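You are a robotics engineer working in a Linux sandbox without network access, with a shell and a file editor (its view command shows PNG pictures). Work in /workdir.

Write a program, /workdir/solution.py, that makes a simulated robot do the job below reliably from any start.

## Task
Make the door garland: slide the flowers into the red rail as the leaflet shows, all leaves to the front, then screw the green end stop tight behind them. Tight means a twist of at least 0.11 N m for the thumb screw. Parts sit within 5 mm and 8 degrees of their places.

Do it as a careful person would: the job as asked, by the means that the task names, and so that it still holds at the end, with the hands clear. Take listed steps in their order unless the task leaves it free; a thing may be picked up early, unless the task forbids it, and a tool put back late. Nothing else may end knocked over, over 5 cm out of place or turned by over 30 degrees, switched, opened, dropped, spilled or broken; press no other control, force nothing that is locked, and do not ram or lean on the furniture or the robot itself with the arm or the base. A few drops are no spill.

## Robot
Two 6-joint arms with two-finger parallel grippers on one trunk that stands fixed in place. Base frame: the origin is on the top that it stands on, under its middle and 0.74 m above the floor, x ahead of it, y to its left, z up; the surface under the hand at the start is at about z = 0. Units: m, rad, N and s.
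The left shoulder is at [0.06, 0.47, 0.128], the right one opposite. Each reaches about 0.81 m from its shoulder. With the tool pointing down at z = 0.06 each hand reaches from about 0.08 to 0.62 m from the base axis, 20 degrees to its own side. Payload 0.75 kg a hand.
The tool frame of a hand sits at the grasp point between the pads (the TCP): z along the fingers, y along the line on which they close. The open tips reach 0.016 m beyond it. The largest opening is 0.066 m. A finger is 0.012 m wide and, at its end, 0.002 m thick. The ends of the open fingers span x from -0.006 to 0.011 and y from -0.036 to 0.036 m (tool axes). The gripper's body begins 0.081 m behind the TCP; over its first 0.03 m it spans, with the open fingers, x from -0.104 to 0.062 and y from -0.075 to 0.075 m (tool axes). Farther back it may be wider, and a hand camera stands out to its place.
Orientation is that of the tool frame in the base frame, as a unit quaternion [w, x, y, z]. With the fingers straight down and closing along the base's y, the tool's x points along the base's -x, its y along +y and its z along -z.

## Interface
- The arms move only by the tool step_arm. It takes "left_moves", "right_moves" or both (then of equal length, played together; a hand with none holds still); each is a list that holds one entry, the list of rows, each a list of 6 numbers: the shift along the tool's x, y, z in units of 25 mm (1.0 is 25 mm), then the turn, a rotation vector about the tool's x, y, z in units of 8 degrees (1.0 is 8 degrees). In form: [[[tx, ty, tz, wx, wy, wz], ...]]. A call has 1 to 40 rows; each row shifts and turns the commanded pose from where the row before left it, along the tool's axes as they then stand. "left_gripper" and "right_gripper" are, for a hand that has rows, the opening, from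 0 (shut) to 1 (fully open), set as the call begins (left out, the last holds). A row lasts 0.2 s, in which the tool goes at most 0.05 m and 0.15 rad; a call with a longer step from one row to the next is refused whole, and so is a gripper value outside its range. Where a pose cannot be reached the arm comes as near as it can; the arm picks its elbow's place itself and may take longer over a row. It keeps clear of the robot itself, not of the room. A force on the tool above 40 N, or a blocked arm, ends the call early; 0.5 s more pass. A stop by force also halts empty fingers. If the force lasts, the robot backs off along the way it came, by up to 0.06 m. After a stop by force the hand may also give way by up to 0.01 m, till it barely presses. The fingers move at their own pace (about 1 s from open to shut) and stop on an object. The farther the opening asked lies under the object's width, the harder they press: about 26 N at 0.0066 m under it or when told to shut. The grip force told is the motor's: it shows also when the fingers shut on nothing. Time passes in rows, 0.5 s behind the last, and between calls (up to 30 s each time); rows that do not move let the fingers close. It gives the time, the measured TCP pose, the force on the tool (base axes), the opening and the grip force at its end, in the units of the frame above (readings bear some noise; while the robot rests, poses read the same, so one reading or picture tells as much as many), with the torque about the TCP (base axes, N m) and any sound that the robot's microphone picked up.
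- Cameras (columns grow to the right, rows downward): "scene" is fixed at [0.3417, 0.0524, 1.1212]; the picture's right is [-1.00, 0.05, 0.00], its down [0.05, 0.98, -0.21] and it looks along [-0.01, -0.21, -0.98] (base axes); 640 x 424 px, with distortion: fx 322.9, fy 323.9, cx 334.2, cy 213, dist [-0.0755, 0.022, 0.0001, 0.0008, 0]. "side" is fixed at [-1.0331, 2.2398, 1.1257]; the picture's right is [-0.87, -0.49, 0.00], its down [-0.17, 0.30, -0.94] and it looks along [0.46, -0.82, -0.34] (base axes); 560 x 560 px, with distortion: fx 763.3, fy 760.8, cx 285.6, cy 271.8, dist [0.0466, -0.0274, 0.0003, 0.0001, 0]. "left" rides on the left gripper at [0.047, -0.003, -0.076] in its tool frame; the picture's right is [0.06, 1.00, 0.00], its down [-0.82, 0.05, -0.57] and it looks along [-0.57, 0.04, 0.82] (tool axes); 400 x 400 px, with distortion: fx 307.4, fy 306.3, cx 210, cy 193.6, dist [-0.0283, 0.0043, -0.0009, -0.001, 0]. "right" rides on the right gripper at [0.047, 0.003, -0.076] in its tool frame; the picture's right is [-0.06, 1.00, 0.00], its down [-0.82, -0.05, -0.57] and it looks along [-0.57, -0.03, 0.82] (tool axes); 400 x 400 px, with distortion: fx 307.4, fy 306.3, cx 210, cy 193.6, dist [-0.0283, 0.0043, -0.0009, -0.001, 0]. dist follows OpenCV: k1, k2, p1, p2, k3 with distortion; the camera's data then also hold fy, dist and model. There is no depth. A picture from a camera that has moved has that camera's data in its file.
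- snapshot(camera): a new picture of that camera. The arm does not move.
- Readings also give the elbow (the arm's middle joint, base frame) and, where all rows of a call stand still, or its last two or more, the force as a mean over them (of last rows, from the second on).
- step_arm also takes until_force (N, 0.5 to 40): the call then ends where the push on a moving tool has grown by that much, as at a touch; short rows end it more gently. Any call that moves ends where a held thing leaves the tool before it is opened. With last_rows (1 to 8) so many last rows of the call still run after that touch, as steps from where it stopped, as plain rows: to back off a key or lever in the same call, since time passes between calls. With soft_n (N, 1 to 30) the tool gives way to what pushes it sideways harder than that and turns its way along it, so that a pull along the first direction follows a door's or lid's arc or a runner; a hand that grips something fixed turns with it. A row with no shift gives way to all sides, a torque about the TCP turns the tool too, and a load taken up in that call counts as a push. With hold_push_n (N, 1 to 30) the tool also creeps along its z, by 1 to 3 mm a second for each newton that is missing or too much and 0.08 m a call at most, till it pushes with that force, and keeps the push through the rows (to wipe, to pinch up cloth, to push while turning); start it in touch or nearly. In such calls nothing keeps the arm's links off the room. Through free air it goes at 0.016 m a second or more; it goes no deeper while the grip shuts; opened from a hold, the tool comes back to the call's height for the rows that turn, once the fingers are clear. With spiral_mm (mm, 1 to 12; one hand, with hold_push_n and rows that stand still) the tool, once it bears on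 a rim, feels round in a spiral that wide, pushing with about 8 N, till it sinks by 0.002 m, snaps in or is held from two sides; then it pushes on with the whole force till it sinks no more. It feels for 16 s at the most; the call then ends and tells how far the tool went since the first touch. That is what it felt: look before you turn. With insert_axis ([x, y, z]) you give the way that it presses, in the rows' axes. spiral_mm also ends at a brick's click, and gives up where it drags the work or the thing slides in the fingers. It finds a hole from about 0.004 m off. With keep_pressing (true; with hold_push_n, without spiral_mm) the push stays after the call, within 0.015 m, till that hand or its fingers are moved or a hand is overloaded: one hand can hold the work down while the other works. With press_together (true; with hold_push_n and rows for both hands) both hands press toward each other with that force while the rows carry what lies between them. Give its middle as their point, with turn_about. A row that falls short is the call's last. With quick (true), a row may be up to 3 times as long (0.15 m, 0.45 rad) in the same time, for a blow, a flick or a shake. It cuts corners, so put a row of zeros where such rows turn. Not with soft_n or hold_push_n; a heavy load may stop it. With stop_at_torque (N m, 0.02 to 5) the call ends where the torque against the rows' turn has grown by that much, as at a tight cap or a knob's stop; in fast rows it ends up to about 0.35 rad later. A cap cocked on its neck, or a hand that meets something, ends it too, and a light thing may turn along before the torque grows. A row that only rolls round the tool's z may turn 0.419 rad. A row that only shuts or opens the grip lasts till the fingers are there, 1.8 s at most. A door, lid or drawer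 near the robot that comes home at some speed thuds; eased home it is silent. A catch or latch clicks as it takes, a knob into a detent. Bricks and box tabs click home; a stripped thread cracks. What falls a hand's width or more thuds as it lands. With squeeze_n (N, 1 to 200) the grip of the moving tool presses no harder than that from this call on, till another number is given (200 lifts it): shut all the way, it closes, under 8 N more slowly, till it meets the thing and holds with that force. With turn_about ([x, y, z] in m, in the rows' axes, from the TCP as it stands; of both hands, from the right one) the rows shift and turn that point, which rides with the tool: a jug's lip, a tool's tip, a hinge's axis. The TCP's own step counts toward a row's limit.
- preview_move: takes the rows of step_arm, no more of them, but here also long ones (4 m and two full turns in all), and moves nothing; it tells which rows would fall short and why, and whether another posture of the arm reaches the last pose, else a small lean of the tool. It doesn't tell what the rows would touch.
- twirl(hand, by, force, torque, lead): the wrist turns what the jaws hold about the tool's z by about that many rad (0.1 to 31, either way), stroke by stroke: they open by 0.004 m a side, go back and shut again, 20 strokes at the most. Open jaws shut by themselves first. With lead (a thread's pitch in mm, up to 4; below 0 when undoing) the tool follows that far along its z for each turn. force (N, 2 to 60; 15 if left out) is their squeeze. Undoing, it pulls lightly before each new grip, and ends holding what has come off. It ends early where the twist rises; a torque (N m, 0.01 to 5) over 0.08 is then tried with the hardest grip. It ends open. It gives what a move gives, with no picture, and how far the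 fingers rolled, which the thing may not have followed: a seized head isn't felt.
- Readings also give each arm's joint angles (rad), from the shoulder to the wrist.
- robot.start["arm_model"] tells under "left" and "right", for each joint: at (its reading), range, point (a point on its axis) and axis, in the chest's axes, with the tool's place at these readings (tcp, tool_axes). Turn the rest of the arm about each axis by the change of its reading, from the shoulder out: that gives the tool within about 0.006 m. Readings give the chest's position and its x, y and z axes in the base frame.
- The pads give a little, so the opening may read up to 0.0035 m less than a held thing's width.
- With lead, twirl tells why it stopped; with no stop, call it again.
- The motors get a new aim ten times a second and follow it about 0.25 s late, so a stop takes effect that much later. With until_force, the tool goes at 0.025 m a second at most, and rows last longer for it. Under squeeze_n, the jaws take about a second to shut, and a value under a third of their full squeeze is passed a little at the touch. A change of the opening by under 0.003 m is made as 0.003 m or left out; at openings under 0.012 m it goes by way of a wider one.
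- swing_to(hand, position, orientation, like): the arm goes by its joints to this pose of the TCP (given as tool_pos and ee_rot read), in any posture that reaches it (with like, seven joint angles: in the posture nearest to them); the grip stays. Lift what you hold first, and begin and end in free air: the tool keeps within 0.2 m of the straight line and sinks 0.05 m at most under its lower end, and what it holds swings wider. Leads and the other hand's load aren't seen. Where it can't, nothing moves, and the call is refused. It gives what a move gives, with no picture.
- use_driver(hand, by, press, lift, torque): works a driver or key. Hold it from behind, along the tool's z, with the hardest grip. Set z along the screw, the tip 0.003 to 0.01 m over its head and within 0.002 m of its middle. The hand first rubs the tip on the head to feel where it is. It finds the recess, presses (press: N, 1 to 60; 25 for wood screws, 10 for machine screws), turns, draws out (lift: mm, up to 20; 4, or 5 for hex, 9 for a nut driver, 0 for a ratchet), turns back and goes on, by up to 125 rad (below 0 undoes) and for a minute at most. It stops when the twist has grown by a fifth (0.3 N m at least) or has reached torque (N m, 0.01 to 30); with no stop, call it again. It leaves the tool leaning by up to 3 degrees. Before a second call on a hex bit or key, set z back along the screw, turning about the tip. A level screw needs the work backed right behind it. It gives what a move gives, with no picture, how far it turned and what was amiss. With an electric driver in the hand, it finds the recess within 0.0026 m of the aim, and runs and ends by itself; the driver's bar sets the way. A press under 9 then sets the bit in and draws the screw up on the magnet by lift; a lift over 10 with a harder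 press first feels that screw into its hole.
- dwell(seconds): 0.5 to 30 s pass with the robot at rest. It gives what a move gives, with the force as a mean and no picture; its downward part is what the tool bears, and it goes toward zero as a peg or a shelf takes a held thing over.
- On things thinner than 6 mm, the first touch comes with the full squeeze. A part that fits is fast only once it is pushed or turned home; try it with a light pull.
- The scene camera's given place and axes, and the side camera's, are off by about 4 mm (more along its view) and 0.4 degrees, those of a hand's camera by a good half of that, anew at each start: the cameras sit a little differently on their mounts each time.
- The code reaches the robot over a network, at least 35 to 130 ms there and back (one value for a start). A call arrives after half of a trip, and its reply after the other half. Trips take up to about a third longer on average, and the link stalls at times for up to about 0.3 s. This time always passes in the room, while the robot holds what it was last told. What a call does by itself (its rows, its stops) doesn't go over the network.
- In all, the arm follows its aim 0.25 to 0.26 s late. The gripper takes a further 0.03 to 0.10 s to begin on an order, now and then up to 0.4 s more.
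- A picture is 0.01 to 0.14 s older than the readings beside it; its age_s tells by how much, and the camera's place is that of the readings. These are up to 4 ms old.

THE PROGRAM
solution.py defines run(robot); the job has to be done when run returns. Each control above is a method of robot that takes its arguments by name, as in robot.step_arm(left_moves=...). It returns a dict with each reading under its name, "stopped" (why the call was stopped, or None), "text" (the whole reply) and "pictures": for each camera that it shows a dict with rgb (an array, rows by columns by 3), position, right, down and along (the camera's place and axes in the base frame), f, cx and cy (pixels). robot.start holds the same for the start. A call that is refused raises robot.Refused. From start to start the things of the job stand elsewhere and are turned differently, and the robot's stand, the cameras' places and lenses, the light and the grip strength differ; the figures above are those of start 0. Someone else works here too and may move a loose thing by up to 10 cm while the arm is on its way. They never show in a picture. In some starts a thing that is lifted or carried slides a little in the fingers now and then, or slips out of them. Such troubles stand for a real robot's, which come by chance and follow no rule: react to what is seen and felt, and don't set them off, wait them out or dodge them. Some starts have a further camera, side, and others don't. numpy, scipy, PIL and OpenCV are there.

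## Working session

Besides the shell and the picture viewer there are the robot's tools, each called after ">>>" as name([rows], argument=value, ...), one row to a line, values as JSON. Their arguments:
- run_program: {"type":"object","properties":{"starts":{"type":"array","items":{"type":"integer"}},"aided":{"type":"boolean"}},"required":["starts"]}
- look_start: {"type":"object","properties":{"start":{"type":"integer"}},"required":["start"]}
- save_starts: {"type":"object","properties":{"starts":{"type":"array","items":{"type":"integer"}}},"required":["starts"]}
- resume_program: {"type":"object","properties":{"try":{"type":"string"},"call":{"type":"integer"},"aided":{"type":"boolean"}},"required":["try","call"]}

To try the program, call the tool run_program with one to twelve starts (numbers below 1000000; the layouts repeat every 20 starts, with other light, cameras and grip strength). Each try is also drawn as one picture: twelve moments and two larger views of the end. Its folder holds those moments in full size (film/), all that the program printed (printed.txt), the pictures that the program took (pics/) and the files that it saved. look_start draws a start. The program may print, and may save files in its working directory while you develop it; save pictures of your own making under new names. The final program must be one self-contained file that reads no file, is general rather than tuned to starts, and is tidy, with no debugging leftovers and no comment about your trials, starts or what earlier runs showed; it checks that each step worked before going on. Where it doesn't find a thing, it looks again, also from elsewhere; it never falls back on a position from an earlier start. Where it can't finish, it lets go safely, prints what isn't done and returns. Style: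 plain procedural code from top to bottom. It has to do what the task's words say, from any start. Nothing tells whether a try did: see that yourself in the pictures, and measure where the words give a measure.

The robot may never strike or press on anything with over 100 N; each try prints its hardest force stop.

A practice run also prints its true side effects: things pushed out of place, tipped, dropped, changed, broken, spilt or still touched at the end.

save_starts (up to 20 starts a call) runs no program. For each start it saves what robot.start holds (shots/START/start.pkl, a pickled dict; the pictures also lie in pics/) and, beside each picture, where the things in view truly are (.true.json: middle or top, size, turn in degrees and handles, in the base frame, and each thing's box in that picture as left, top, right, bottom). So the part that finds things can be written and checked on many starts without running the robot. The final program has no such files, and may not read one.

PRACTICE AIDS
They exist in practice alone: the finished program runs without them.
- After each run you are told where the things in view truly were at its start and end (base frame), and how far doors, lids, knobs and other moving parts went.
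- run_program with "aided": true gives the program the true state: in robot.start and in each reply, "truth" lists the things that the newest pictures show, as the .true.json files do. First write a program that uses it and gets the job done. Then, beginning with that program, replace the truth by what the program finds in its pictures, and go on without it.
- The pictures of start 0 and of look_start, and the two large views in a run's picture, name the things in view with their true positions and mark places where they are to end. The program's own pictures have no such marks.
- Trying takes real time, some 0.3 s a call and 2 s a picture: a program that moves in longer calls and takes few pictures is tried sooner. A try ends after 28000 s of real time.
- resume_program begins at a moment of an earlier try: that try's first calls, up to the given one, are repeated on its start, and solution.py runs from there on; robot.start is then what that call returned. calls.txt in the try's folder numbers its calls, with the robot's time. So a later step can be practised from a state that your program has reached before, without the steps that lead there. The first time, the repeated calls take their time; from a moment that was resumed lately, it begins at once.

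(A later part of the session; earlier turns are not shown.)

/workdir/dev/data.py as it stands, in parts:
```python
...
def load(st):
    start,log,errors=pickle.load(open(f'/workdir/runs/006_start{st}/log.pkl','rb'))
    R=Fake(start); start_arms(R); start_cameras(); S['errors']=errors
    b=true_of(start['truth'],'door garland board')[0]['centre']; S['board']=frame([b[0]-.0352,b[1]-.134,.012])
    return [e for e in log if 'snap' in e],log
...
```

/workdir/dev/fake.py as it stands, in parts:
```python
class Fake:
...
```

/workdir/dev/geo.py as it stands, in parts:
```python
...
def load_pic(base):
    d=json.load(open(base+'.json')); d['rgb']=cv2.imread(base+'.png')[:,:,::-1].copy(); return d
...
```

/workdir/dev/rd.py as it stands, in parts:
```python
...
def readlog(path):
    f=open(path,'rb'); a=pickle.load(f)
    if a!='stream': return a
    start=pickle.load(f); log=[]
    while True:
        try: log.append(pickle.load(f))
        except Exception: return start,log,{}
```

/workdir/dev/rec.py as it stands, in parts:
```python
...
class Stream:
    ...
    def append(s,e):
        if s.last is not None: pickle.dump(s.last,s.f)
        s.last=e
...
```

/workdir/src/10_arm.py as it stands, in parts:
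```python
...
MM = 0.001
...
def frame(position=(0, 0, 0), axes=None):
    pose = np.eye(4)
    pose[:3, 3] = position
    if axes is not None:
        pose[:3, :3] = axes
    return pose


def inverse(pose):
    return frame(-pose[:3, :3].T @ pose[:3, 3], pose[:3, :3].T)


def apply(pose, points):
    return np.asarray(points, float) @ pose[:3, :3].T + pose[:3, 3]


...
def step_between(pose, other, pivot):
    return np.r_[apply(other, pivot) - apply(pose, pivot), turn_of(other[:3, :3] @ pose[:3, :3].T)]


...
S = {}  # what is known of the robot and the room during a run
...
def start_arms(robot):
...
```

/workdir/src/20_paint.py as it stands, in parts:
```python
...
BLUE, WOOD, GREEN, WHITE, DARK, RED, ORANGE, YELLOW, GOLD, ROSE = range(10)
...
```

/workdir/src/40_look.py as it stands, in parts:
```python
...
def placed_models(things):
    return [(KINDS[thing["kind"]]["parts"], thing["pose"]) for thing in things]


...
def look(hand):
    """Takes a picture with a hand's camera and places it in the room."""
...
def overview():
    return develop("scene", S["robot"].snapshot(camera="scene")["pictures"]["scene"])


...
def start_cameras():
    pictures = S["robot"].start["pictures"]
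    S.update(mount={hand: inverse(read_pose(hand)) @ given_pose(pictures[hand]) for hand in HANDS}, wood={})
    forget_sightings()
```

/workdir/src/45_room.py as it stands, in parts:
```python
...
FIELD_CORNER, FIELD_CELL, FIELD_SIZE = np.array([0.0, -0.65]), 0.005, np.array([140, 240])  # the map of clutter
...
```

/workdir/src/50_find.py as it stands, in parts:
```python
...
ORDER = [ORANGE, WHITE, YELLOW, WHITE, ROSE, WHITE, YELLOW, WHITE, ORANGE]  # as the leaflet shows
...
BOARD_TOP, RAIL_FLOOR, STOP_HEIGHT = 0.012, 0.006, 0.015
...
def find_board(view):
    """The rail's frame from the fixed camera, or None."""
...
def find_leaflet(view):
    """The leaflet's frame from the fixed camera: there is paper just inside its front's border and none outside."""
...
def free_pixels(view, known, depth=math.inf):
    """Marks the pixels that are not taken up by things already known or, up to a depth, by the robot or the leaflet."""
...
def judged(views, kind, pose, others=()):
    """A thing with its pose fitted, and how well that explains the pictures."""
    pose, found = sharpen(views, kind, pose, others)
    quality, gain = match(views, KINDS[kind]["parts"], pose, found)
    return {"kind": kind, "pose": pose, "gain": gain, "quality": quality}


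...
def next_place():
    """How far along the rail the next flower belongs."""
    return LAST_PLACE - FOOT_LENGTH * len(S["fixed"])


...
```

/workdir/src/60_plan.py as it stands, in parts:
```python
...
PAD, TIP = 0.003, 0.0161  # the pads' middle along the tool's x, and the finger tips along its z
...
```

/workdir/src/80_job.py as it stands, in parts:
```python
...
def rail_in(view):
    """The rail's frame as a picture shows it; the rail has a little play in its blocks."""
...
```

View /workdir/v/m.png

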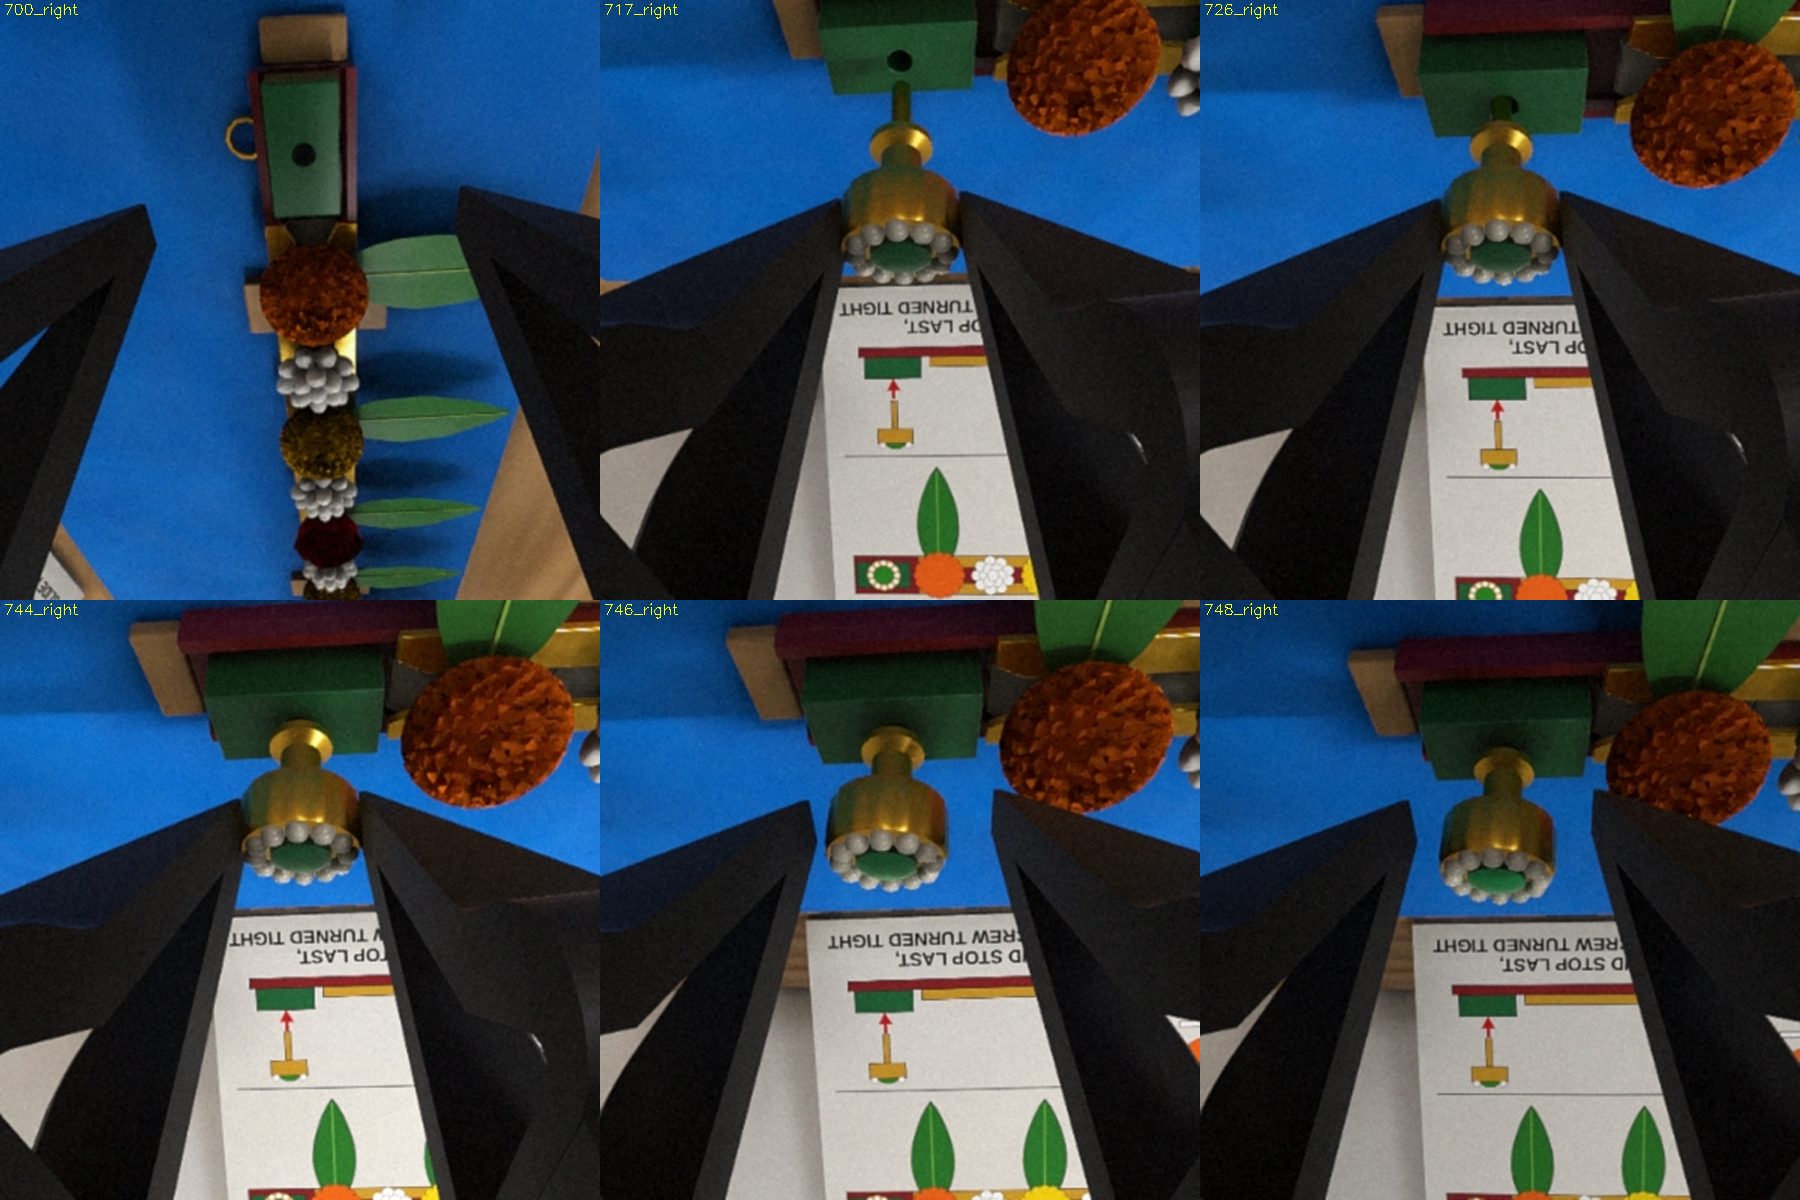

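```bash
cd /workdir; cat src/40_look.py; cat src/30_fit.py; cat dev/rec.py dev/t_full.py dev/rd.py dev/st.py; ls -la runs/*/log.pkl | tail -30
```

```text
# ---------------------------------------------------------------- looking, and learning the arms' errors

# Expected size of each arm's errors: joints, base shift and turn, camera shift and turn, give under its own weight.
ERROR_SPREAD = np.array([.015, .012, .012, .03, .035, .04, .011, .011, .002, .003, .005, .008,
                         .0025, .0025, .0025, .005, .005, .005, .003, .003])


def mount_of(hand, errors):
    return nudged(S["mount"][hand], errors[12:18], np.zeros(3))


def camera_at(hand, q, errors):
    """The hand's camera in the room, or (without joint readings) in the tool's frame."""
    return mount_of(hand, errors) if q is None else tool_at(hand, q, errors) @ mount_of(hand, errors)


def camera_slopes(hand, q):
    errors = S["errors"][hand]
    here = camera_at(hand, q, errors)
    return np.column_stack([step_between(here, camera_at(hand, q, errors + 1e-5 * way), np.zeros(3))
                            for way in np.eye(20)]) / 1e-5


def learn_errors(hand):
    """Weighs all sightings of the board and of the fingers against each other."""
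    sightings = S["sightings"][hand]
    for _ in range(3):
        errors = S["errors"][hand]
        firmness, pull = np.diag(ERROR_SPREAD ** -2.0), -errors * ERROR_SPREAD ** -2.0
        for q, camera, told, slopes in sightings:
            miss = step_between(camera_at(hand, q, errors), camera, np.zeros(3))
            weight = 1.0 if len(sightings) < 5 else 1 / (1 + miss @ told @ miss / 20)
            firmness += weight * slopes.T @ told @ slopes
            pull += weight * slopes.T @ told @ miss
        S["errors"][hand] = errors + np.linalg.solve(firmness, pull)
    S["doubt"][hand] = np.linalg.inv(firmness)


def sight(hand, view, q, parts, place, others=()):
    """Fits a model whose place is known to a picture and keeps what that tells of the camera's pose."""
    view["pose"] = camera_at(hand, q, S["errors"][hand])
    slopes = camera_slopes(hand, q)
    floor = np.diag([0.0002] * 3 + [0.001] * 3) ** 2
    doubt = slopes @ S["doubt"][hand] @ slopes.T + 4 * floor
    eye = apply(inverse(place), view["pose"][:3, 3])
    blur = 310 * math.sqrt(np.trace(doubt[3:, 3:]) + np.trace(doubt[:3, :3]) / 0.1 ** 2)
    reaches = [reach for reach in (32, 24, 17, 12, 8) if reach < 2 * blur] + [5, 3, 3]
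    pose, found, told = fit([view], parts, place, np.linalg.inv(doubt), eye, reaches, 5, others)
    if found > 0.5:
        told = told @ np.linalg.inv(np.eye(6) + floor @ told)
        S["sightings"][hand].append((q, place @ inverse(pose) @ view["pose"], told, slopes))
        learn_errors(hand)
    return found


def placed_models(things):
    return [(KINDS[thing["kind"]]["parts"], thing["pose"]) for thing in things]


def load_in(view):
    """What the hand holds as it takes a picture: a list of one thing, or an empty one."""
    return [{"kind": S["held"]["kind"], "pose": view["tool"] @ S["held"]["hold"]}] if S["held"] else []


def look(hand):
    """Takes a picture with a hand's camera and places it in the room."""
    view = develop(hand, S["robot"].snapshot(camera=hand)["pictures"][hand])
    q = joints_for(hand, view["given"] @ inverse(S["mount"][hand]))
    view["hiders"] = [(finger_parts(opening(hand), margin=2), inverse(mount_of(hand, S["errors"][hand])))]
    view["tool"] = tool_at(hand, q, S["errors"][hand])
    sight(hand, view, q, BOARD_PARTS + RAIL_PARTS, S["board"], placed_models(S["loose"] + S["fixed"] + load_in(view)))
    view["pose"] = camera_at(hand, q, S["errors"][hand])
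    view["tool"] = tool_at(hand, q, S["errors"][hand])
    return view


def overview():
    return develop("scene", S["robot"].snapshot(camera="scene")["pictures"]["scene"])


def forget_sightings():
    S.update(sightings={hand: [] for hand in HANDS}, doubt={hand: np.diag(ERROR_SPREAD ** 2) for hand in HANDS})


def start_cameras():
    pictures = S["robot"].start["pictures"]
    S.update(mount={hand: inverse(read_pose(hand)) @ given_pose(pictures[hand]) for hand in HANDS}, wood={})
    forget_sightings()


# ---------------------------------------------------------------- fitting models to pictures

CHANCE = np.random.default_rng(0)


def given_pose(picture):
    axes = np.column_stack([picture["right"], picture["down"], picture["along"]])
    return frame(picture["position"], Rotation.from_matrix(axes).as_matrix())


def develop(camera, picture):
    """A picture with the lens distortion taken out, the chance of each paint at each pixel,
    and how plainly a pixel lies within one paint rather than in the blur between two."""
    lens = np.array([[picture["f"], 0, picture["cx"]], [0, picture.get("fy", picture["f"]), picture["cy"]], [0, 0, 1]])
    size = picture["rgb"].shape[1::-1]
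    maps = cv2.initUndistortRectifyMap(lens, np.asarray(picture.get("dist", np.zeros(5)), float), None, lens,
                                       size, cv2.CV_32FC1)
    rgb = cv2.remap(picture["rgb"].astype(np.float32), *maps, cv2.INTER_CUBIC, borderMode=cv2.BORDER_REPLICATE)
    rgb = cv2.GaussianBlur(np.clip(rgb, 0, 255), (0, 0), 0.7)
    rgb *= white_balance(camera, rgb)
    given, paints = given_pose(picture), paint_chances(rgb)
    plain = np.max([cv2.erode(chance, np.ones((3, 3))) for chance in paints], axis=0)
    return {"rgb": rgb, "paints": paints, "plain": plain, "focal": np.diag(lens)[:2], "centre": lens[:2, 2],
            "size": np.array(size), "given": given, "pose": given, "hiders": []}


def pixels_of(view, points):
    """Pixels of points in the camera's frame."""
    return points[..., :2] / np.maximum(points[..., 2:], 1e-4) * view["focal"] + view["centre"]


def rays_of(view, pixels):
    pixels = np.asarray(pixels, float)
    return np.concatenate([(pixels - view["centre"]) / view["focal"], np.ones(pixels.shape[:-1] + (1,))], -1)


def seen_at(view, points):
    return pixels_of(view, apply(inverse(view["pose"]), points))


def on_level(view, pixels, z):
    """Where the rays of some pixels meet a level plane."""
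    rays, eye = rays_of(view, pixels) @ view["pose"][:3, :3].T, view["pose"][:3, 3]
    return eye + rays * (z - eye[2]) / np.minimum(rays[..., 2:], -1e-3)


def sample(image, pixels):
    pixels = pixels.astype(np.float32)
    return cv2.remap(image, pixels[..., 0], pixels[..., 1], cv2.INTER_LINEAR, borderMode=cv2.BORDER_REPLICATE)


def first_hit(parts, pose, rays):
    """Depth and number of the first part that each ray meets (-1 for none); pose is in the camera's frame."""
    back = np.linalg.inv(pose)
    eye, ways = back[:3, 3], (rays @ back[:3, :3].T).astype(np.float32)
    lengths = (ways ** 2).sum(1)
    depth, which = np.full(len(rays), np.inf), np.full(len(rays), -1)
    for number, piece in enumerate(parts):
        to_middle = piece["middle"] - eye
        near = np.flatnonzero(to_middle @ to_middle - (ways @ to_middle) ** 2 / lengths < piece["radius"] ** 2)
        if not len(near):
            continue
        slope = piece["planes"][:, :3] @ ways[near].T
        slope[slope == 0] = 1e-9
        meet = -(piece["planes"][:, :3] @ eye + piece["planes"][:, 3]).astype(np.float32)[:, None] / slope
        enter, leave = np.where(slope < 0, meet, 0).max(0), np.where(slope > 0, meet, np.inf).min(0)
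        hit = (enter < leave) & (enter < depth[near])
        depth[near[hit]], which[near[hit]] = enter[hit], number
    return depth, which


def hidden(view, rays, depth, others=()):
    """Which rays are blocked, nearer than depth, by the fingers or by other things given in the camera's frame."""
    blocked = np.zeros(len(rays), bool)
    for parts, pose in [*view["hiders"], *others]:
        blocked |= first_hit(parts, pose, rays)[0] < depth
    return blocked


def outline(view, parts, pose, spacing, inset, others=()):
    """Points on a model's visible borders between paints: model points, normals, parts and outer paints."""
    points, normals, numbers = [], [], []
    for number, piece in enumerate(parts):
        if not piece["traced"]:
            continue
        corners = piece["points"]
        depth = apply(pose, corners)[:, 2] - 0.02
        if depth.max() <= 0:
            continue
        if depth.min() < 0:
            front, rear = corners[depth > 0], corners[depth <= 0]
            share = (depth[depth > 0][:, None] / (depth[depth > 0][:, None] - depth[depth <= 0]))[..., None]
            corners = np.vstack([front, (front[:, None] + share * (rear - front[:, None])).reshape(-1, 3)])
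        seen = apply(pose, corners)
        pixels = pixels_of(view, seen)
        if (pixels.max(0) < 0).any() or (pixels.min(0) > view["size"]).any():
            continue
        a = cv2.convexHull(pixels.astype(np.float32), returnPoints=False)[:, 0]
        b = np.roll(a, -1)
        sides = pixels[b] - pixels[a]
        lengths = np.linalg.norm(sides, axis=1)
        ends = np.cumsum(lengths)
        marks = np.arange(spacing / 2, ends[-1], spacing)
        side = np.searchsorted(ends, marks)
        share = 1 - (ends[side] - marks) / lengths[side]
        a, b = a[side], b[side]
        share = share * seen[a, 2] / (share * seen[a, 2] + (1 - share) * seen[b, 2])
        points.append(corners[a] + share[:, None] * (corners[b] - corners[a]))
        normals.append(sides[side][:, ::-1] * [1, -1] / lengths[side, None])
        numbers.append(np.full(len(side), number))
    if not points:
        return np.zeros((0, 3)), np.zeros((0, 2)), np.zeros(0, int), np.zeros(0, int)
    points, normals, numbers = np.vstack(points), np.vstack(normals), np.concatenate(numbers)
    pixels = pixels_of(view, apply(pose, points))
    keep = ((pixels > 3) & (pixels < view["size"] - 4)).all(1)
    points, normals, numbers, pixels = points[keep], normals[keep], numbers[keep], pixels[keep]
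    rays = rays_of(view, np.vstack([pixels + k * normals for k in (-inset, -0.3, 0.3, inset)]))
    depth = np.tile(apply(pose, points)[:, 2], 4)
    paint = np.array([piece["paint"] for piece in parts] + [ANY])
    hit = first_hit(parts, pose, rays)[1].reshape(4, -1)
    inner, outer = paint[hit[1]], paint[hit[2]]
    keep = (hit[1] == numbers) & (inner != outer) & (paint[hit[0]] == inner) & (paint[hit[3]] != inner)
    outer = np.where(paint[hit[3]] == outer, outer, ANY)
    keep &= ~hidden(view, rays, depth + 0.004, others).reshape(4, -1).any(0)
    return points[keep], normals[keep], numbers[keep], outer[keep]


def find_edges(view, pixels, normals, inner, outer, reach, inset):
    """Along each normal, the offset of the best border between the two paints, and how good it is."""
    steps = np.arange(-reach - inset, reach + inset + 0.1, 0.5)
    gap = int(round(2 * inset))
    line = pixels[:, None] + steps[:, None] * normals[:, None]
    along = normals[:, None, ::-1] * [1, -1]
    colours = sum(sample(view["rgb"], line + k * along) for k in (-1, 0, 1)) / 3
    cells = np.clip(np.round(line).astype(int), 0, view["size"] - 1)
    rows = np.arange(len(pixels))
    is_inner = view["paints"][inner[:, None], cells[..., 1], cells[..., 0]]
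    is_outer = view["paints"][outer[:, None], cells[..., 1], cells[..., 0]]
    is_outer = np.where(outer[:, None] == ANY, 1 - is_inner, is_outer)
    suits = np.sqrt(np.clip(is_inner[:, :-2 * gap] * is_outer[:, 2 * gap:], 0, 1))
    change = np.linalg.norm(colours[:, gap + 1:1 - gap] - colours[:, gap - 1:-1 - gap], axis=2)
    offsets = steps[gap:-gap]
    peak = np.zeros(change.shape, bool)
    peak[:, 1:-1] = (change[:, 1:-1] >= change[:, :-2]) & (change[:, 1:-1] > change[:, 2:])
    merit = peak * suits * change / (change + 6)
    best = np.clip((merit * (1 - 0.5 * (offsets / reach) ** 2)).argmax(1), 1, len(offsets) - 2)
    left, middle, right = (change[rows, best + k] for k in (-1, 0, 1))
    fine = np.clip(0.5 * (left - right) / np.minimum(left - 2 * middle + right, -1e-6), -1, 1)
    return offsets[best] + 0.5 * fine, merit[rows, best]


def edge_terms(view, parts, pose, pivot, reach, spacing, others):
    """For a model at a pose in the room, one row for each point of its outline: how far each of the six
    ways to move shifts the point, where the edge was found, how clearly, and how far the shape is trusted."""
    back = inverse(view["pose"])
    in_camera = back @ pose
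    inset = 2.5 if np.linalg.norm(apply(in_camera, parts[0]["middle"])) < 0.17 else 1.5
    others = [(other, back @ place) for other, place in others]
    points, normals, numbers, outer = outline(view, parts, in_camera, spacing, inset, others)
    if len(points) < 3:
        return np.zeros((0, 9))
    inner, trust = np.array([(piece["paint"], piece.get("trust", 1.0)) for piece in parts])[numbers].T
    seen = apply(in_camera, points)
    offsets, merits = find_edges(view, pixels_of(view, seen), normals, inner.astype(int), outer, reach, inset)
    across = normals * view["focal"] / seen[:, 2:]
    pull = np.column_stack([across, -(across * seen[:, :2]).sum(1) / seen[:, 2]]) @ back[:3, :3]
    return np.column_stack([pull, np.cross(apply(pose, points) - apply(pose, pivot), pull), offsets, merits, trust])


def fit(views, parts, guess, spread, pivot=(0, 0, 0), reaches=(10, 7, 5, 3, 3), spacing=4, others=(), prior=None):
    """Refines a pose on the edges in some pictures. spread tells how far it may lie from the prior (or the guess):
    three shifts and three turns in the room's axes, or their information matrix. Returns the pose, the share
    of its edges that were found, and the information matrix of what they tell."""
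    pose, prior = guess, guess if prior is None else prior
    firmness = np.diag(np.asarray(spread, float) ** -2.0) if np.ndim(spread) == 1 else spread
    found, told = 0.0, np.zeros((6, 6))
    for reach in reaches:
        terms = np.vstack([edge_terms(view, parts, pose, pivot, reach, spacing, others) for view in views])
        if len(terms) < 6:
            return pose, 0.0, np.zeros((6, 6))
        slopes, (offsets, merits, trust) = terms[:, :6], terms[:, 6:].T
        to_prior, step = step_between(pose, prior, pivot), np.zeros(6)
        for width in (0.6, 0.4, 0.25, 0.25):
            miss = (offsets - slopes @ step) / np.maximum(width * reach, 0.8 / trust)
            weights = trust ** 2 * merits * (merits > 0.08) / (1 + miss ** 2) ** 2 * spacing / 8
            told = slopes.T @ (slopes * weights[:, None])
            step = np.linalg.solve(told + firmness, slopes.T @ (weights * offsets) + firmness @ to_prior)
        pose = nudged(pose, step, pivot)
        found = np.average((merits > 0.15) & (np.abs(offsets - slopes @ step) < 1.5 / trust), weights=trust)
    return pose, found, told


def drawn(view, parts, pose, step=1):
    """A model's paints in a window of a picture (ANY where it is not), and that window as two slices.
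    The parts are drawn in the order of their height in the model, those nearest to the camera last."""
    in_camera = inverse(view["pose"]) @ pose
    eye = inverse(in_camera)[2, 3]
    shapes = []
    for piece in sorted(parts, key=lambda piece: -abs(eye - piece["middle"][2])):
        seen = apply(in_camera, piece["points"])
        if seen[:, 2].min() > 0.01:
            shapes.append((piece["paint"], cv2.convexHull(pixels_of(view, seen).astype(np.float32))[:, 0]))
    corners = np.vstack([shape for _, shape in shapes] or [np.zeros((1, 2))])
    low, high = (np.clip(bound, 0, view["size"]).astype(int) for bound in (corners.min(0), corners.max(0) + 2))
    paints = np.full(-((low - high) // step)[::-1], ANY, np.int8)
    for paint, shape in shapes if paints.size else []:
        cv2.fillConvexPoly(paints, np.round((shape - low) * 16 / step).astype(np.int32), int(paint), shift=4)
    return paints, (slice(low[1], high[1], step), slice(low[0], high[0], step))


def overlap(views, parts, pose):
    """How much of a model's area has the right colour, less how much has a wrong one, and all the area
    that could be judged. Both are in square millimetres, summed over the pictures."""
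    gain = area = 0.0
    for view in views:
        scale = np.linalg.norm(pose[:3, 3] - view["pose"][:3, 3]) / view["focal"][0] / MM
        step = max(1, int(1.2 / scale))
        paints, window = drawn(view, parts, pose, step)
        shown = (paints != ANY) & view["free"][window]
        chances = view["paints"][(slice(None),) + window][(paints[shown], *np.nonzero(shown))]
        right, wrong = chances.sum(), ((1 - chances) * (0.2 + 0.8 * view["plain"][window][shown])).sum()
        gain += (right - wrong) * (scale * step) ** 2
        area += (right + wrong) * (scale * step) ** 2
    return gain, area


def search(views, parts, groups, spread, pivot, rounds, laid):
    """Starts from the best poses of each group and tries others near them, in ever smaller steps.
    laid brings a pose to rest on the ground."""
    def ranked(entries):
        return sorted(entries, key=lambda entry: -entry[0])

    best = [entry for group in groups
            for entry in ranked((overlap(views, parts, pose)[0], pose) for pose in group)[:1 + 3 // len(groups)]]
    for number in range(rounds):
        for place, (gain, pose) in enumerate(best):
            for _ in range(12):
                trial = laid(nudged(pose, CHANCE.normal(size=6) * spread * 0.8 ** number, pivot))
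                trial_gain = overlap(views, parts, trial)[0]
                if trial_gain > gain:
                    gain, pose = trial_gain, trial
            best[place] = gain, pose
        best = ranked(best)[:max(1, int(0.75 * len(best)))]
    return best[0][1]


import pickle,copy
class Stream:
    def __init__(s,start): s.f=open('log.pkl','wb'); pickle.dump('stream',s.f); pickle.dump(start,s.f); s.last=None
    def append(s,e):
        if s.last is not None: pickle.dump(s.last,s.f)
        s.last=e
    def __getitem__(s,i): return s.last
class Rec:
    """records every call"""
    def __init__(s,robot): s.r=robot; s.start=robot.start; s.log=Stream(robot.start); s.Refused=robot.Refused; s.n=0
    def __getattr__(s,name):
        f=getattr(s.r,name)
        def call(**kw):
            st=None
            if name=='snapshot' and 'board' in S:
                st=copy.deepcopy({k:S.get(k) for k in('errors','doubt','loose','fixed','held','rail','board','leaflet','wood')}); st['reply']={k:v for k,v in S['reply'].items() if k!='pictures'}
            out=f(**kw); s.n+=1; m=[k for k in kw if 'moves' in k]
            s.log.append(dict(call=name,n=s.n,kw={k:v for k,v in kw.items() if 'moves' not in k},out=dict(out),state=st,hand=m[0].split('_')[0] if m else kw.get('hand'),rows=len(kw[m[0]][0]) if m else '')); return out
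        return call
def LOG(tag,**kw): S['robot'].log.append(dict(call='note',tag=tag,**kw))
def SAVE(): S['robot'].log.append(None); S['robot'].log.f.close()
def _hook():
    g=globals(); _settle=g['settle']; _exp=g['expect']; _take=g['take']; _judged=g['judged']
    def settle(hand,*a,**k):
        n=S['robot'].n; m=_settle(hand,*a,**k); LOG('settle',calls=S['robot'].n-n,miss=np.round(m*[1e3,1e3,1e3,57,57,57],1)); return m
    def expect(c,t):
        if c is None or c is False or (not isinstance(c,(dict,list)) and not c) or (isinstance(c,(dict,list)) and not len(c)): LOG('SETBACK',why=t)
        _exp(c,t)
    def take(plan):
        t=plan['thing']; LOG('take',hand=plan['hand'],kind=t['kind'],at=np.round(t['pose'][:3,3],3),tilt=round(tilt_of(t['pose'])/DEG),b=round(plan['grasp']['pitch']/DEG),w=plan['grasp']['width'],to=np.round(plan['goal'][:3,3],3)); return _take(plan)
    _send=g['send_aims']
    def send_aims(hand,aims,**k):
        q0=read_joints(hand); a0=S['aim'][hand].copy(); w0=S['way'][hand].copy(); r=_send(hand,aims,**k)
        if aims: S['robot'].log[-1]['mv']=dict(q0=q0,a0=a0,w0=w0,a1=np.array(aims[-1]),q1=read_joints(hand),n=len(aims),fr=S['friction'][hand].copy())
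        return r
    g.update(send_aims=send_aims,settle=settle,expect=expect,take=take)
_hook()
_run=run
def run(robot):
    try: _run(Rec(robot))
    finally: SAVE()
import pickle
def readlog(path):
    f=open(path,'rb'); a=pickle.load(f)
    if a!='stream': return a
    start=pickle.load(f); log=[]
    while True:
        try: log.append(pickle.load(f))
        except Exception: return start,log,{}
exec(open('/workdir/dev/rd.py').read())
exec(open('/workdir/dev/geo.py').read()); exec(open('/workdir/dev/fake.py').read())
_L={}
def bright(rgb,g=.7): return (255*(np.clip(rgb,0,255)/255.)**g).astype(np.uint8)[:,:,::-1].copy()
COL=np.array([(255,80,0),(90,140,190),(0,170,0),(255,255,255),(60,60,60),(200,0,255),(0,120,255),(0,200,160),(0,255,255),(0,0,255)],np.uint8)
def logof(run):
    if run not in _L: _L.clear(); _L[run]=readlog(f'/workdir/runs/{run}/log.pkl')
    return _L[run]
def at(run,n):
    """restores the state before picture n; look() then returns that picture"""
    import copy
    start,log,_=logof(run); e=[e for e in log if e.get('n')==n][0]
    R=Fake(start); start_arms(R); start_cameras(); S.update(copy.deepcopy(e['state'])); S['clutter']=np.zeros(FIELD_SIZE[::-1]); S['tried']=[]; S['setbacks']=0
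    R.snapshot=lambda camera:e['out']; globals()['sight']=lambda *a:1
    return e
def truth_near(e,name,p):
    T=[t for t in e['out'].get('truth') or [] if name in t['name']]
    return min(T,key=lambda t:np.linalg.norm(np.subtract(t['centre'],p))) if T else None
def zoom(v,im,p,mm=45,size=240,scale=1):
    px=seen_at(v,np.array(p))*scale; r=int(307/np.linalg.norm(p-v['pose'][:3,3])*mm/1000*scale)
    return cv2.resize(cv2.getRectSubPix(im,(2*r,2*r),tuple(px)),(size,size),interpolation=cv2.INTER_AREA)
def pair(v,kind,pose,mm=45,size=240):
    p=apply(pose,KINDS[kind]['middle'])
    return [zoom(v,draw(v,[(KINDS[kind]['parts'],pose)]),p,mm,size,2),zoom(v,COL[v['paints'].argmax(0)],p,mm,size)]
-rw-r--r-- 1 agent agent  23230382 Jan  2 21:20 runs/006_start27/log.pkl
-rw-r--r-- 1 agent agent  23230867 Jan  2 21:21 runs/006_start32/log.pkl
-rw-r--r-- 1 agent agent  21278873 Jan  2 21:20 runs/006_start36/log.pkl
-rw-r--r-- 1 agent agent  22742214 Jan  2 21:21 runs/006_start38/log.pkl
-rw-r--r-- 1 agent agent  19815815 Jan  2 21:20 runs/006_start39/log.pkl
-rw-r--r-- 1 agent agent   2723281 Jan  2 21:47 runs/007_start23/log.pkl
-rw-r--r-- 1 agent agent  11170727 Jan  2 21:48 runs/007_start38/log.pkl
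-rw-r--r-- 1 agent agent  15619833 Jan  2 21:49 runs/007_start39/log.pkl
-rw-r--r-- 1 agent agent  27690567 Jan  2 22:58 runs/010_start28/log.pkl
-rw-r--r-- 1 agent agent  27697984 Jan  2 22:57 runs/010_start39/log.pkl
-rw-r--r-- 1 agent agent  29448275 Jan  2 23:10 runs/011_start28/log.pkl
-rw-r--r-- 1 agent agent  29608211 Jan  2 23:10 runs/011_start39/log.pkl
-rw-r--r-- 1 agent agent  80395016 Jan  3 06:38 runs/018_start41/log.pkl
-rw-r--r-- 1 agent agent  90331627 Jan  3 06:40 runs/018_start42/log.pkl
-rw-r--r-- 1 agent agent  78328444 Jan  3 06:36 runs/018_start43/log.pkl
-rw-r--r-- 1 agent agent  83894738 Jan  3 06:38 runs/018_start44/log.pkl
-rw-r--r-- 1 agent agent  80000277 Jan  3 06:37 runs/018_start45/log.pkl
-rw-r--r-- 1 agent agent  76623842 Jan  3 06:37 runs/018_start46/log.pkl
-rw-r--r-- 1 agent agent  72049454 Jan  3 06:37 runs/018_start47/log.pkl
-rw-r--r-- 1 agent agent  74400003 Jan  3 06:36 runs/018_start48/log.pkl
-rw-r--r-- 1 agent agent  89681261 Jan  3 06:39 runs/018_start49/log.pkl
-rw-r--r-- 1 agent agent  94748619 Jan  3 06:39 runs/018_start50/log.pkl
-rw-r--r-- 1 agent agent  76803960 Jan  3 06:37 runs/018_start51/log.pkl
-rw-r--r-- 1 agent agent  84482459 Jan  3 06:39 runs/018_start52/log.pkl
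-rw-r--r-- 1 agent agent  78945011 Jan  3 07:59 runs/021_start101/log.pkl
-rw-r--r-- 1 agent agent 100900345 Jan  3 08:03 runs/021_start119/log.pkl
-rw-r--r-- 1 agent agent 160339868 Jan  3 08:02 runs/021_start250019/log.pkl
-rw-r--r-- 1 agent agent  92171729 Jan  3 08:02 runs/021_start79/log.pkl
-rw-r--r-- 1 agent agent  95045250 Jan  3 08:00 runs/021_start81/log.pkl
-rw-r--r-- 1 agent agent 102469106 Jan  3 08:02 runs/021_start99/log.pkl
```

>>> save_starts(starts=[139])

```text
shots/139: start.pkl, pics/000_scene.true.json, pics/000_right.true.json, pics/000_left.true.json, pics/000_side.true.json
```

```bash
cd /workdir && cat dev/fake.py; sed -n 1,40p dev/geo.py; cat dev/r1.py; cat dev/b5.py; python dev/sm.py 018 | cut -c1-20,200- | rev | cut -c1-110 | rev
```

```text
class Fake:
    def __init__(s,start): s.start=start
    def snapshot(s,camera): return {'pictures':{camera:s.pic}}
import pickle,sys,json,os
import glob
for f in sorted(glob.glob('/workdir/src/*.py')): exec(compile(open(f).read(),f,'exec'))
def box(paint,x,y,z,traced=True): return prism(paint,oblong(x,y),*z,traced)
np.set_printoptions(precision=3,suppress=True,linewidth=170)
G=dict(hw=15,iw=12,ei=10,fl=6,wt=11.5,lt=13.3,y0=-21,ly=25,gap=5.5,chx=3.5,chy=7,hr=2.7,rx=-35,ey=5,bh=7.4,bw=11.8,b1=52,b2=297,bl=24,eb=12.2,ew=12,eh=5.3,eg=.5,sg=.3,cy=134,L=390,bx=130,by=330)
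def rect(x,y): return [(a,b) for a in x for b in y]
def rail_model(g):
    y1=g['y0']+g['L']
    P=topped(RED,rect((-g['hw'],g['hw']),(g['y0'],y1)),0,g['fl'])
    for s in (-1,1):
        P+=topped(RED,rect((s*g['iw'],s*g['hw']),(g['y0'],g['ly'])),g['fl'],g['wt'])
        plan=[(s*g['hw'],g['ly']),(s*(g['gap']+g['chx']),g['ly']),(s*g['gap'],g['ly']+g['chy']),(s*g['gap'],y1-g['ey']),(s*g['hw'],y1-g['ey'])]
        P.append(box(RED,(s*g['iw'],s*g['hw']),(g['ly'],y1),(g['fl'],g['lt']-2),False)); P[-1]['paint']=ANY
        P+=topped(GOLD,plan,g['lt']-2,g['lt'],ANY)
        P.append(box(GOLD,(s*g['ei'],s*g['hw']),(y1-g['ey'],y1),(g['lt']-.2,g['lt'])))
        for b in (g['b1'],g['b2']):
            P+=topped(WOOD,rect((s*(g['hw']+g['sg']),s*(g['hw']+g['sg']+g['bw'])),(b,b+g['bl'])),0,g['bh'],ANY)
    P+=topped(RED,rect((-g['ei'],g['ei']),(y1-g['ey'],y1)),g['fl'],g['lt'])
    P.append(turned(DARK,[(g['hr'],g['fl']-.1),(g['hr'],g['fl']+.05)]))
    P+=topped(WOOD,rect((-g['ew'],g['ew']),(g['y0']-g['eb'],g['y0']-g['eg'])),0,g['eh'],ANY)
    P+=topped(WOOD,rect((-g['ew'],g['ew']),(y1+g['eg'],y1+g['eb'])),0,g['eh'],ANY)
    cx,cy=-g['rx'],g['cy']
    P+=topped(BLUE,rect((cx-g['bx'],cx+g['bx']),(cy-g['by'],cy+g['by'])),-12,0,ANY)
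    return P
def draw(view,items,scale=2):
    im=cv2.resize(np.clip(view['rgb'][:,:,::-1]*1.25,0,255).astype(np.uint8),None,fx=scale,fy=scale,interpolation=cv2.INTER_CUBIC)
    for parts,pose in items:
        T=np.linalg.inv(view['pose'])@pose
        pts,n,i,o=outline(view,parts,T,3,1.5)
        if len(pts)==0: continue
        i=np.array([p['paint'] for p in parts])[i]
        px=pixels_of(view,apply(T,pts)); off,m=find_edges(view,px,n,i,o,3,2)
        for p,d,mm in zip(px,off,m):
            cv2.circle(im,tuple(np.round(((p+.5)*scale-.5)*8).astype(int)),7,(0,255,0) if mm>.15 and abs(d)<1.5 else (255,0,255),-1,cv2.LINE_AA,3)
    return im
def grid(ims,cols):
    ims=ims+[ims[0]*0]*(-len(ims)%cols); return np.vstack([np.hstack(ims[i:i+cols]) for i in range(0,len(ims),cols)])
def load_pic(base):
    d=json.load(open(base+'.json')); d['rgb']=cv2.imread(base+'.png')[:,:,::-1].copy(); return d
# replays recognise on hover pictures: r1.py run kind n n ...
exec(open('/workdir/dev/st.py').read())
def LOG(*a,**k): pass
run=sys.argv[1]; kind=int(sys.argv[2]); ims=[]
for n in map(int,sys.argv[3:]):
    e=at(run,n); v=look(e['kw']['camera']); aim=apply(v['tool'],[0,0,.05])
    t=min((t for t in S['loose'] if t['kind']==kind),key=lambda t:math.dist(t['pose'][:3,3],aim)); o=others_than(t); free_pixels(v,o)
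    pose,found=sharpen([v],kind,t['pose'],placed_models(o)); q,g=match([v],KINDS[kind]['parts'],pose,9); ch=step_between(t['pose'],pose,KINDS[kind]['middle'])
    print(n,'q',round(q,2),'found',round(found,2),'gain',round(g),np.round(ch*[1e3,1e3,1e3,57,57,57],1))
    ims+=pair(v,kind,pose,32,260)
cv2.imwrite('/workdir/v/m.png',np.hstack(ims))
# replays later surveys: b5.py run first last ...
exec(open('/workdir/dev/st.py').read())
def LOG(t,**k):
    if t=='inrail': print('  inrail q %.2f'%k['q'],end=' ')
run=sys.argv[1]; start,log,_=logof(run); a=list(map(int,sys.argv[2:]))
for lo,hi in zip(a[::2],a[1::2]):
    E=[e for e in log if e['call']=='snapshot' and e['kw']['camera']!='scene' and lo<e['n']<=hi and not e['state']['loose']]; V=[]
    for e in E: at(run,e['n']); V.append(look(e['kw']['camera']))
    wanted=STEPS[len(S['fixed']):]; flower_in_rail(V,wanted[0],.014)
    T=find_things(V,wanted,S['fixed'])
    print(lo,len(V),len(wanted),[(t['kind'],np.round(middle_of(t)[:2],3).tolist(),round(tilt_of(t['pose'])/DEG),round(float(t.get('quality',1)),2)) for t in T if t['kind']==wanted[0]],len(T))bash: rev: command not found
bash: rev: command not found
```

```bash
cd /workdir && cat > dev/q1.py <<'EOF'
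# rebuilds the right arm's calibration from the pictures of a final run
exec(open('/workdir/dev/st.py').read())
def LOG(t,**k): pass
def pics(run,cam):
    return sorted((int(os.path.basename(f).split('_')[0]),f[:-4]) for f in glob.glob(f'/workdir/runs/{run}/pics/*_{cam}.png'))
def begin(run,st):
    start=pickle.load(open(f'/workdir/shots/{st}/start.pkl','rb')); R=Fake(start); start_arms(R); start_cameras()
    S.update(loose=[], fixed=[], tried=[], held=None, stale=True, surveys=0, setbacks=0); S["clutter"] = np.zeros(FIELD_SIZE[::-1])
    S['reply']=dict(start)
    R.pic=load_pic([f for n,f in pics(run,'scene') if n>0][0]); v=overview(); S['board']=S['rail']=find_board(v); S['leaflet']=find_leaflet(v)
    return R
def see(f,w=.066):
    S['robot'].pic=load_pic(f); S['reply']['right_gripper_width']=w; return look('right')
def garland():
    S['fixed']=[]
    for k in ORDER: S['fixed'].append({'kind':k,'pose':S['rail']@frame([0,next_place(),RAIL_FLOOR])})
if __name__=='__main__':
    R=begin('022_start139',139); print(S['board'][:3,3])
    for n,f in pics('022_start139','right'):
        if n==0 or n>743: continue
        if n==672: garland()
        v=see(f,.0244 if 713<=n<=726 else .066)
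        if n>=600:
            r=rail_in(v); out=[n,'rail',np.round(step_between(S['board'],r,np.zeros(3))[:3]*1e3,1)]
            if n>=700:
                free_pixels(v,S['fixed']); t=max((judged([v],GREEN,S['board']@frame([0,y*MM,RAIL_FLOOR]),placed_models(S['fixed'])) for y in(4,0,-4)),key=lambda t:t['quality'])
                out+=['stop',np.round(apply(inverse(S['board']),t['pose'][:3,3])*1e3,1),round(t['quality'],2)]
            print(*out)
    pickle.dump({k:S[k] for k in('errors','doubt','sightings','wood')},open('/tmp/cal139.pkl','wb'))
    for n,f in pics('023_start139','right'):
        v=see(f,.0244 if n==744 else .038); r=rail_in(v); free_pixels(v,S['fixed'])
        t=max((judged([v],GREEN,S['board']@frame([0,y*MM,RAIL_FLOOR]),placed_models(S['fixed'])) for y in(4,0,-4)),key=lambda t:t['quality'])
        print(n,'rail',np.round(step_between(S['board'],r,np.zeros(3))[:3]*1e3,1),'stop',np.round(apply(inverse(S['board']),t['pose'][:3,3])*1e3,1),round(t['quality'],2),'tool',np.round(apply(inverse(S['board']),apply(v['tool'],[0,0,TIP]))*1e3,1))
EOF
time python dev/q1.py
```

```text
[ 0.323 -0.157  0.012]
601 rail [1.  0.4 0.1]
609 rail [0.8 0.2 0. ]
622 rail [0.6 0.5 0.1]
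631 rail [0. 0. 0.]
634 rail [0. 0. 0.]
646 rail [0. 0. 0.]
648 rail [ 0.8 -0.5 -0.1]
656 rail [1.  0.4 0. ]
669 rail [0. 0. 0.]
672 rail [0.5 0.  0. ]
685 rail [0. 0. 0.]
690 rail [0.7 0.8 0. ]
700 rail [0.7 0.6 0.1] stop [ 1.3 -0.   6. ] 0.87
704 rail [0. 0. 0.] stop [-0.  4.  6.] 0.0
713 rail [0. 0. 0.] stop [1.7 0.3 6. ] 0.92
716 rail [0. 0. 0.] stop [1.7 0.5 6. ] 0.93
717 rail [0. 0. 0.] stop [1.7 0.5 6. ] 0.93
726 rail [0. 0. 0.] stop [ 0.8 -2.4  6. ] 0.65
734 rail [0. 0. 0.] stop [2.2 4.2 6. ] 0.44
737 rail [0.4 0.3 0.1] stop [ 1.1 -0.3  6. ] 0.61
739 rail [0. 0. 0.] stop [1.9 4.2 6. ] 0.5
741 rail [ 0.6  0.1 -0. ] stop [1.  3.7 6. ] 0.4
743 rail [0.7 0.3 0. ] stop [2.  3.7 6. ] 0.43
744 rail [0. 0. 0.] stop [2.8 3.8 5.3] 0.66 tool [ 7.3  4.2 45. ]
746 rail [0. 0. 0.] stop [1.4 4.1 6. ] 0.56 tool [ 7.   4.9 43.6]
748 rail [0. 0. 0.] stop [1.7 3.7 6. ] 0.4 tool [ 1.5  2.7 42.8]
750 rail [0. 0. 0.] stop [1.7 3.7 6. ] 0.52 tool [-4.2  0.6 50.7]
real	0m23.316s
user	0m18.171s
sys	0m0.348s
```

```bash
cd /workdir; cat > dev/q2.py <<'EOF'
exec(open('/workdir/dev/rd.py').read())
import numpy as np,glob,sys,os
np.set_printoptions(precision=2,suppress=True,linewidth=170)
for d in sorted(sum((glob.glob(f'/workdir/runs/{a}*') for a in sys.argv[1:]),[])):
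    if not os.path.exists(d+'/log.pkl'): continue
    start,log,_=readlog(d+'/log.pkl')
    M=[dict(e['mv'],call=e['n']) for e in log if 'mv' in e and e['hand']=='right']; st=[e for e in log if e.get('tag')=='settle']
    pickle.dump((M,st),open('/tmp/mv_'+os.path.basename(d)+'.pkl','wb'))
    m=np.array([np.linalg.norm(e['miss'][:2]) for e in st])
    print(os.path.basename(d),'settles',len(st),'calls',np.mean([e['calls'] for e in st]).round(2),'miss50/90/max',np.percentile(m,[50,90,100]),'fr end',M[-1]['fr'],'max',np.max([x['fr'] for x in M],0))
EOF
python dev/q2.py 018 021
```

```text
018_start41 settles 112 calls 2.05 miss50/90/max [0.63 2.42 4.82] fr end [0.64 0.8  0.77 0.71 0.6  0.93] max [1.   1.   1.15 1.29 1.21 1.7 ]
018_start42 settles 121 calls 2.12 miss50/90/max [0.61 1.39 4.2 ] fr end [0.59 0.9  0.66 0.56 1.08 0.91] max [1.   1.1  1.   1.3  1.49 1.61]
018_start43 settles 116 calls 1.8 miss50/90/max [0.62 2.44 4.41] fr end [0.66 0.8  0.54 0.51 0.89 0.83] max [1.05 1.   1.01 1.   1.16 1.19]
018_start44 settles 116 calls 1.8 miss50/90/max [0.67 3.31 4.61] fr end [0.87 0.89 0.5  0.52 0.97 1.21] max [1.38 1.   1.   1.   1.48 1.5 ]
018_start45 settles 109 calls 1.99 miss50/90/max [0.57 1.87 4.61] fr end [0.57 0.81 0.62 0.74 1.   1.16] max [1.   1.   1.03 1.08 1.67 1.2 ]
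018_start46 settles 113 calls 2.17 miss50/90/max [0.71 2.46 5.23] fr end [0.66 0.95 0.53 0.69 1.02 0.73] max [1.02 1.09 1.   1.04 1.58 1.26]
018_start47 settles 109 calls 2.04 miss50/90/max [0.72 2.72 5.91] fr end [0.69 0.77 0.74 0.79 0.73 1.5 ] max [1.1  1.07 1.18 1.26 1.49 1.7 ]
018_start48 settles 113 calls 2.02 miss50/90/max [0.64 2.17 4.34] fr end [0.63 0.88 0.64 0.6  0.84 0.56] max [1.19 1.03 1.   1.02 1.2  1.  ]
018_start49 settles 112 calls 1.7 miss50/90/max [0.61 2.38 5.62] fr end [0.52 0.81 0.5  0.64 0.53 0.93] max [1.1  1.   1.   1.13 1.43 1.17]
018_start50 settles 120 calls 1.72 miss50/90/max [0.59 3.54 4.62] fr end [0.6  0.96 0.58 0.7  0.72 0.86] max [1.1  1.09 1.   1.   1.28 1.03]
018_start51 settles 117 calls 1.82 miss50/90/max [0.5  1.92 5.1 ] fr end [0.84 0.9  0.92 0.54 0.97 0.78] max [1.14 1.04 1.06 1.14 1.4  1.39]
018_start52 settles 109 calls 2.12 miss50/90/max [0.71 2.37 4.24] fr end [0.71 0.94 0.82 0.82 0.84 1.29] max [1.15 1.   1.11 1.09 1.38 1.47]
021_start101 settles 114 calls 2.07 miss50/90/max [0.61 1.99 5.51] fr end [0.5  0.87 0.84 0.82 0.87 0.82] max [1.   1.   1.11 1.05 1.23 1.57]
021_start119 settles 114 calls 1.93 miss50/90/max [0.72 3.22 5.4 ] fr end [0.74 0.9  0.69 0.58 0.8  0.75] max [1.17 1.   1.02 1.17 1.19 1.19]
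021_start250019 settles 64 calls 1.53 miss50/90/max [0.5  3.   4.62] fr end [1.   0.93 0.84 0.75 0.64 0.54] max [1.33 1.01 1.07 1.06 1.07 1.17]
021_start79 settles 117 calls 2.25 miss50/90/max [0.63 2.51 5.21] fr end [0.67 0.92 0.68 0.51 1.   0.64] max [1.3  1.05 1.04 1.1  1.13 1.01]
021_start81 settles 112 calls 2.31 miss50/90/max [0.73 2.1  3.91] fr end [0.55 0.8  0.57 0.74 0.52 1.48] max [1.21 1.02 1.13 1.   1.06 1.48]
021_start99 settles 101 calls 2.03 miss50/90/max [0.58 2.02 4.2 ] fr end [1.12 0.91 0.74 0.77 0.81 0.62] max [1.38 1.   1.08 1.11 1.26 1.28]
```

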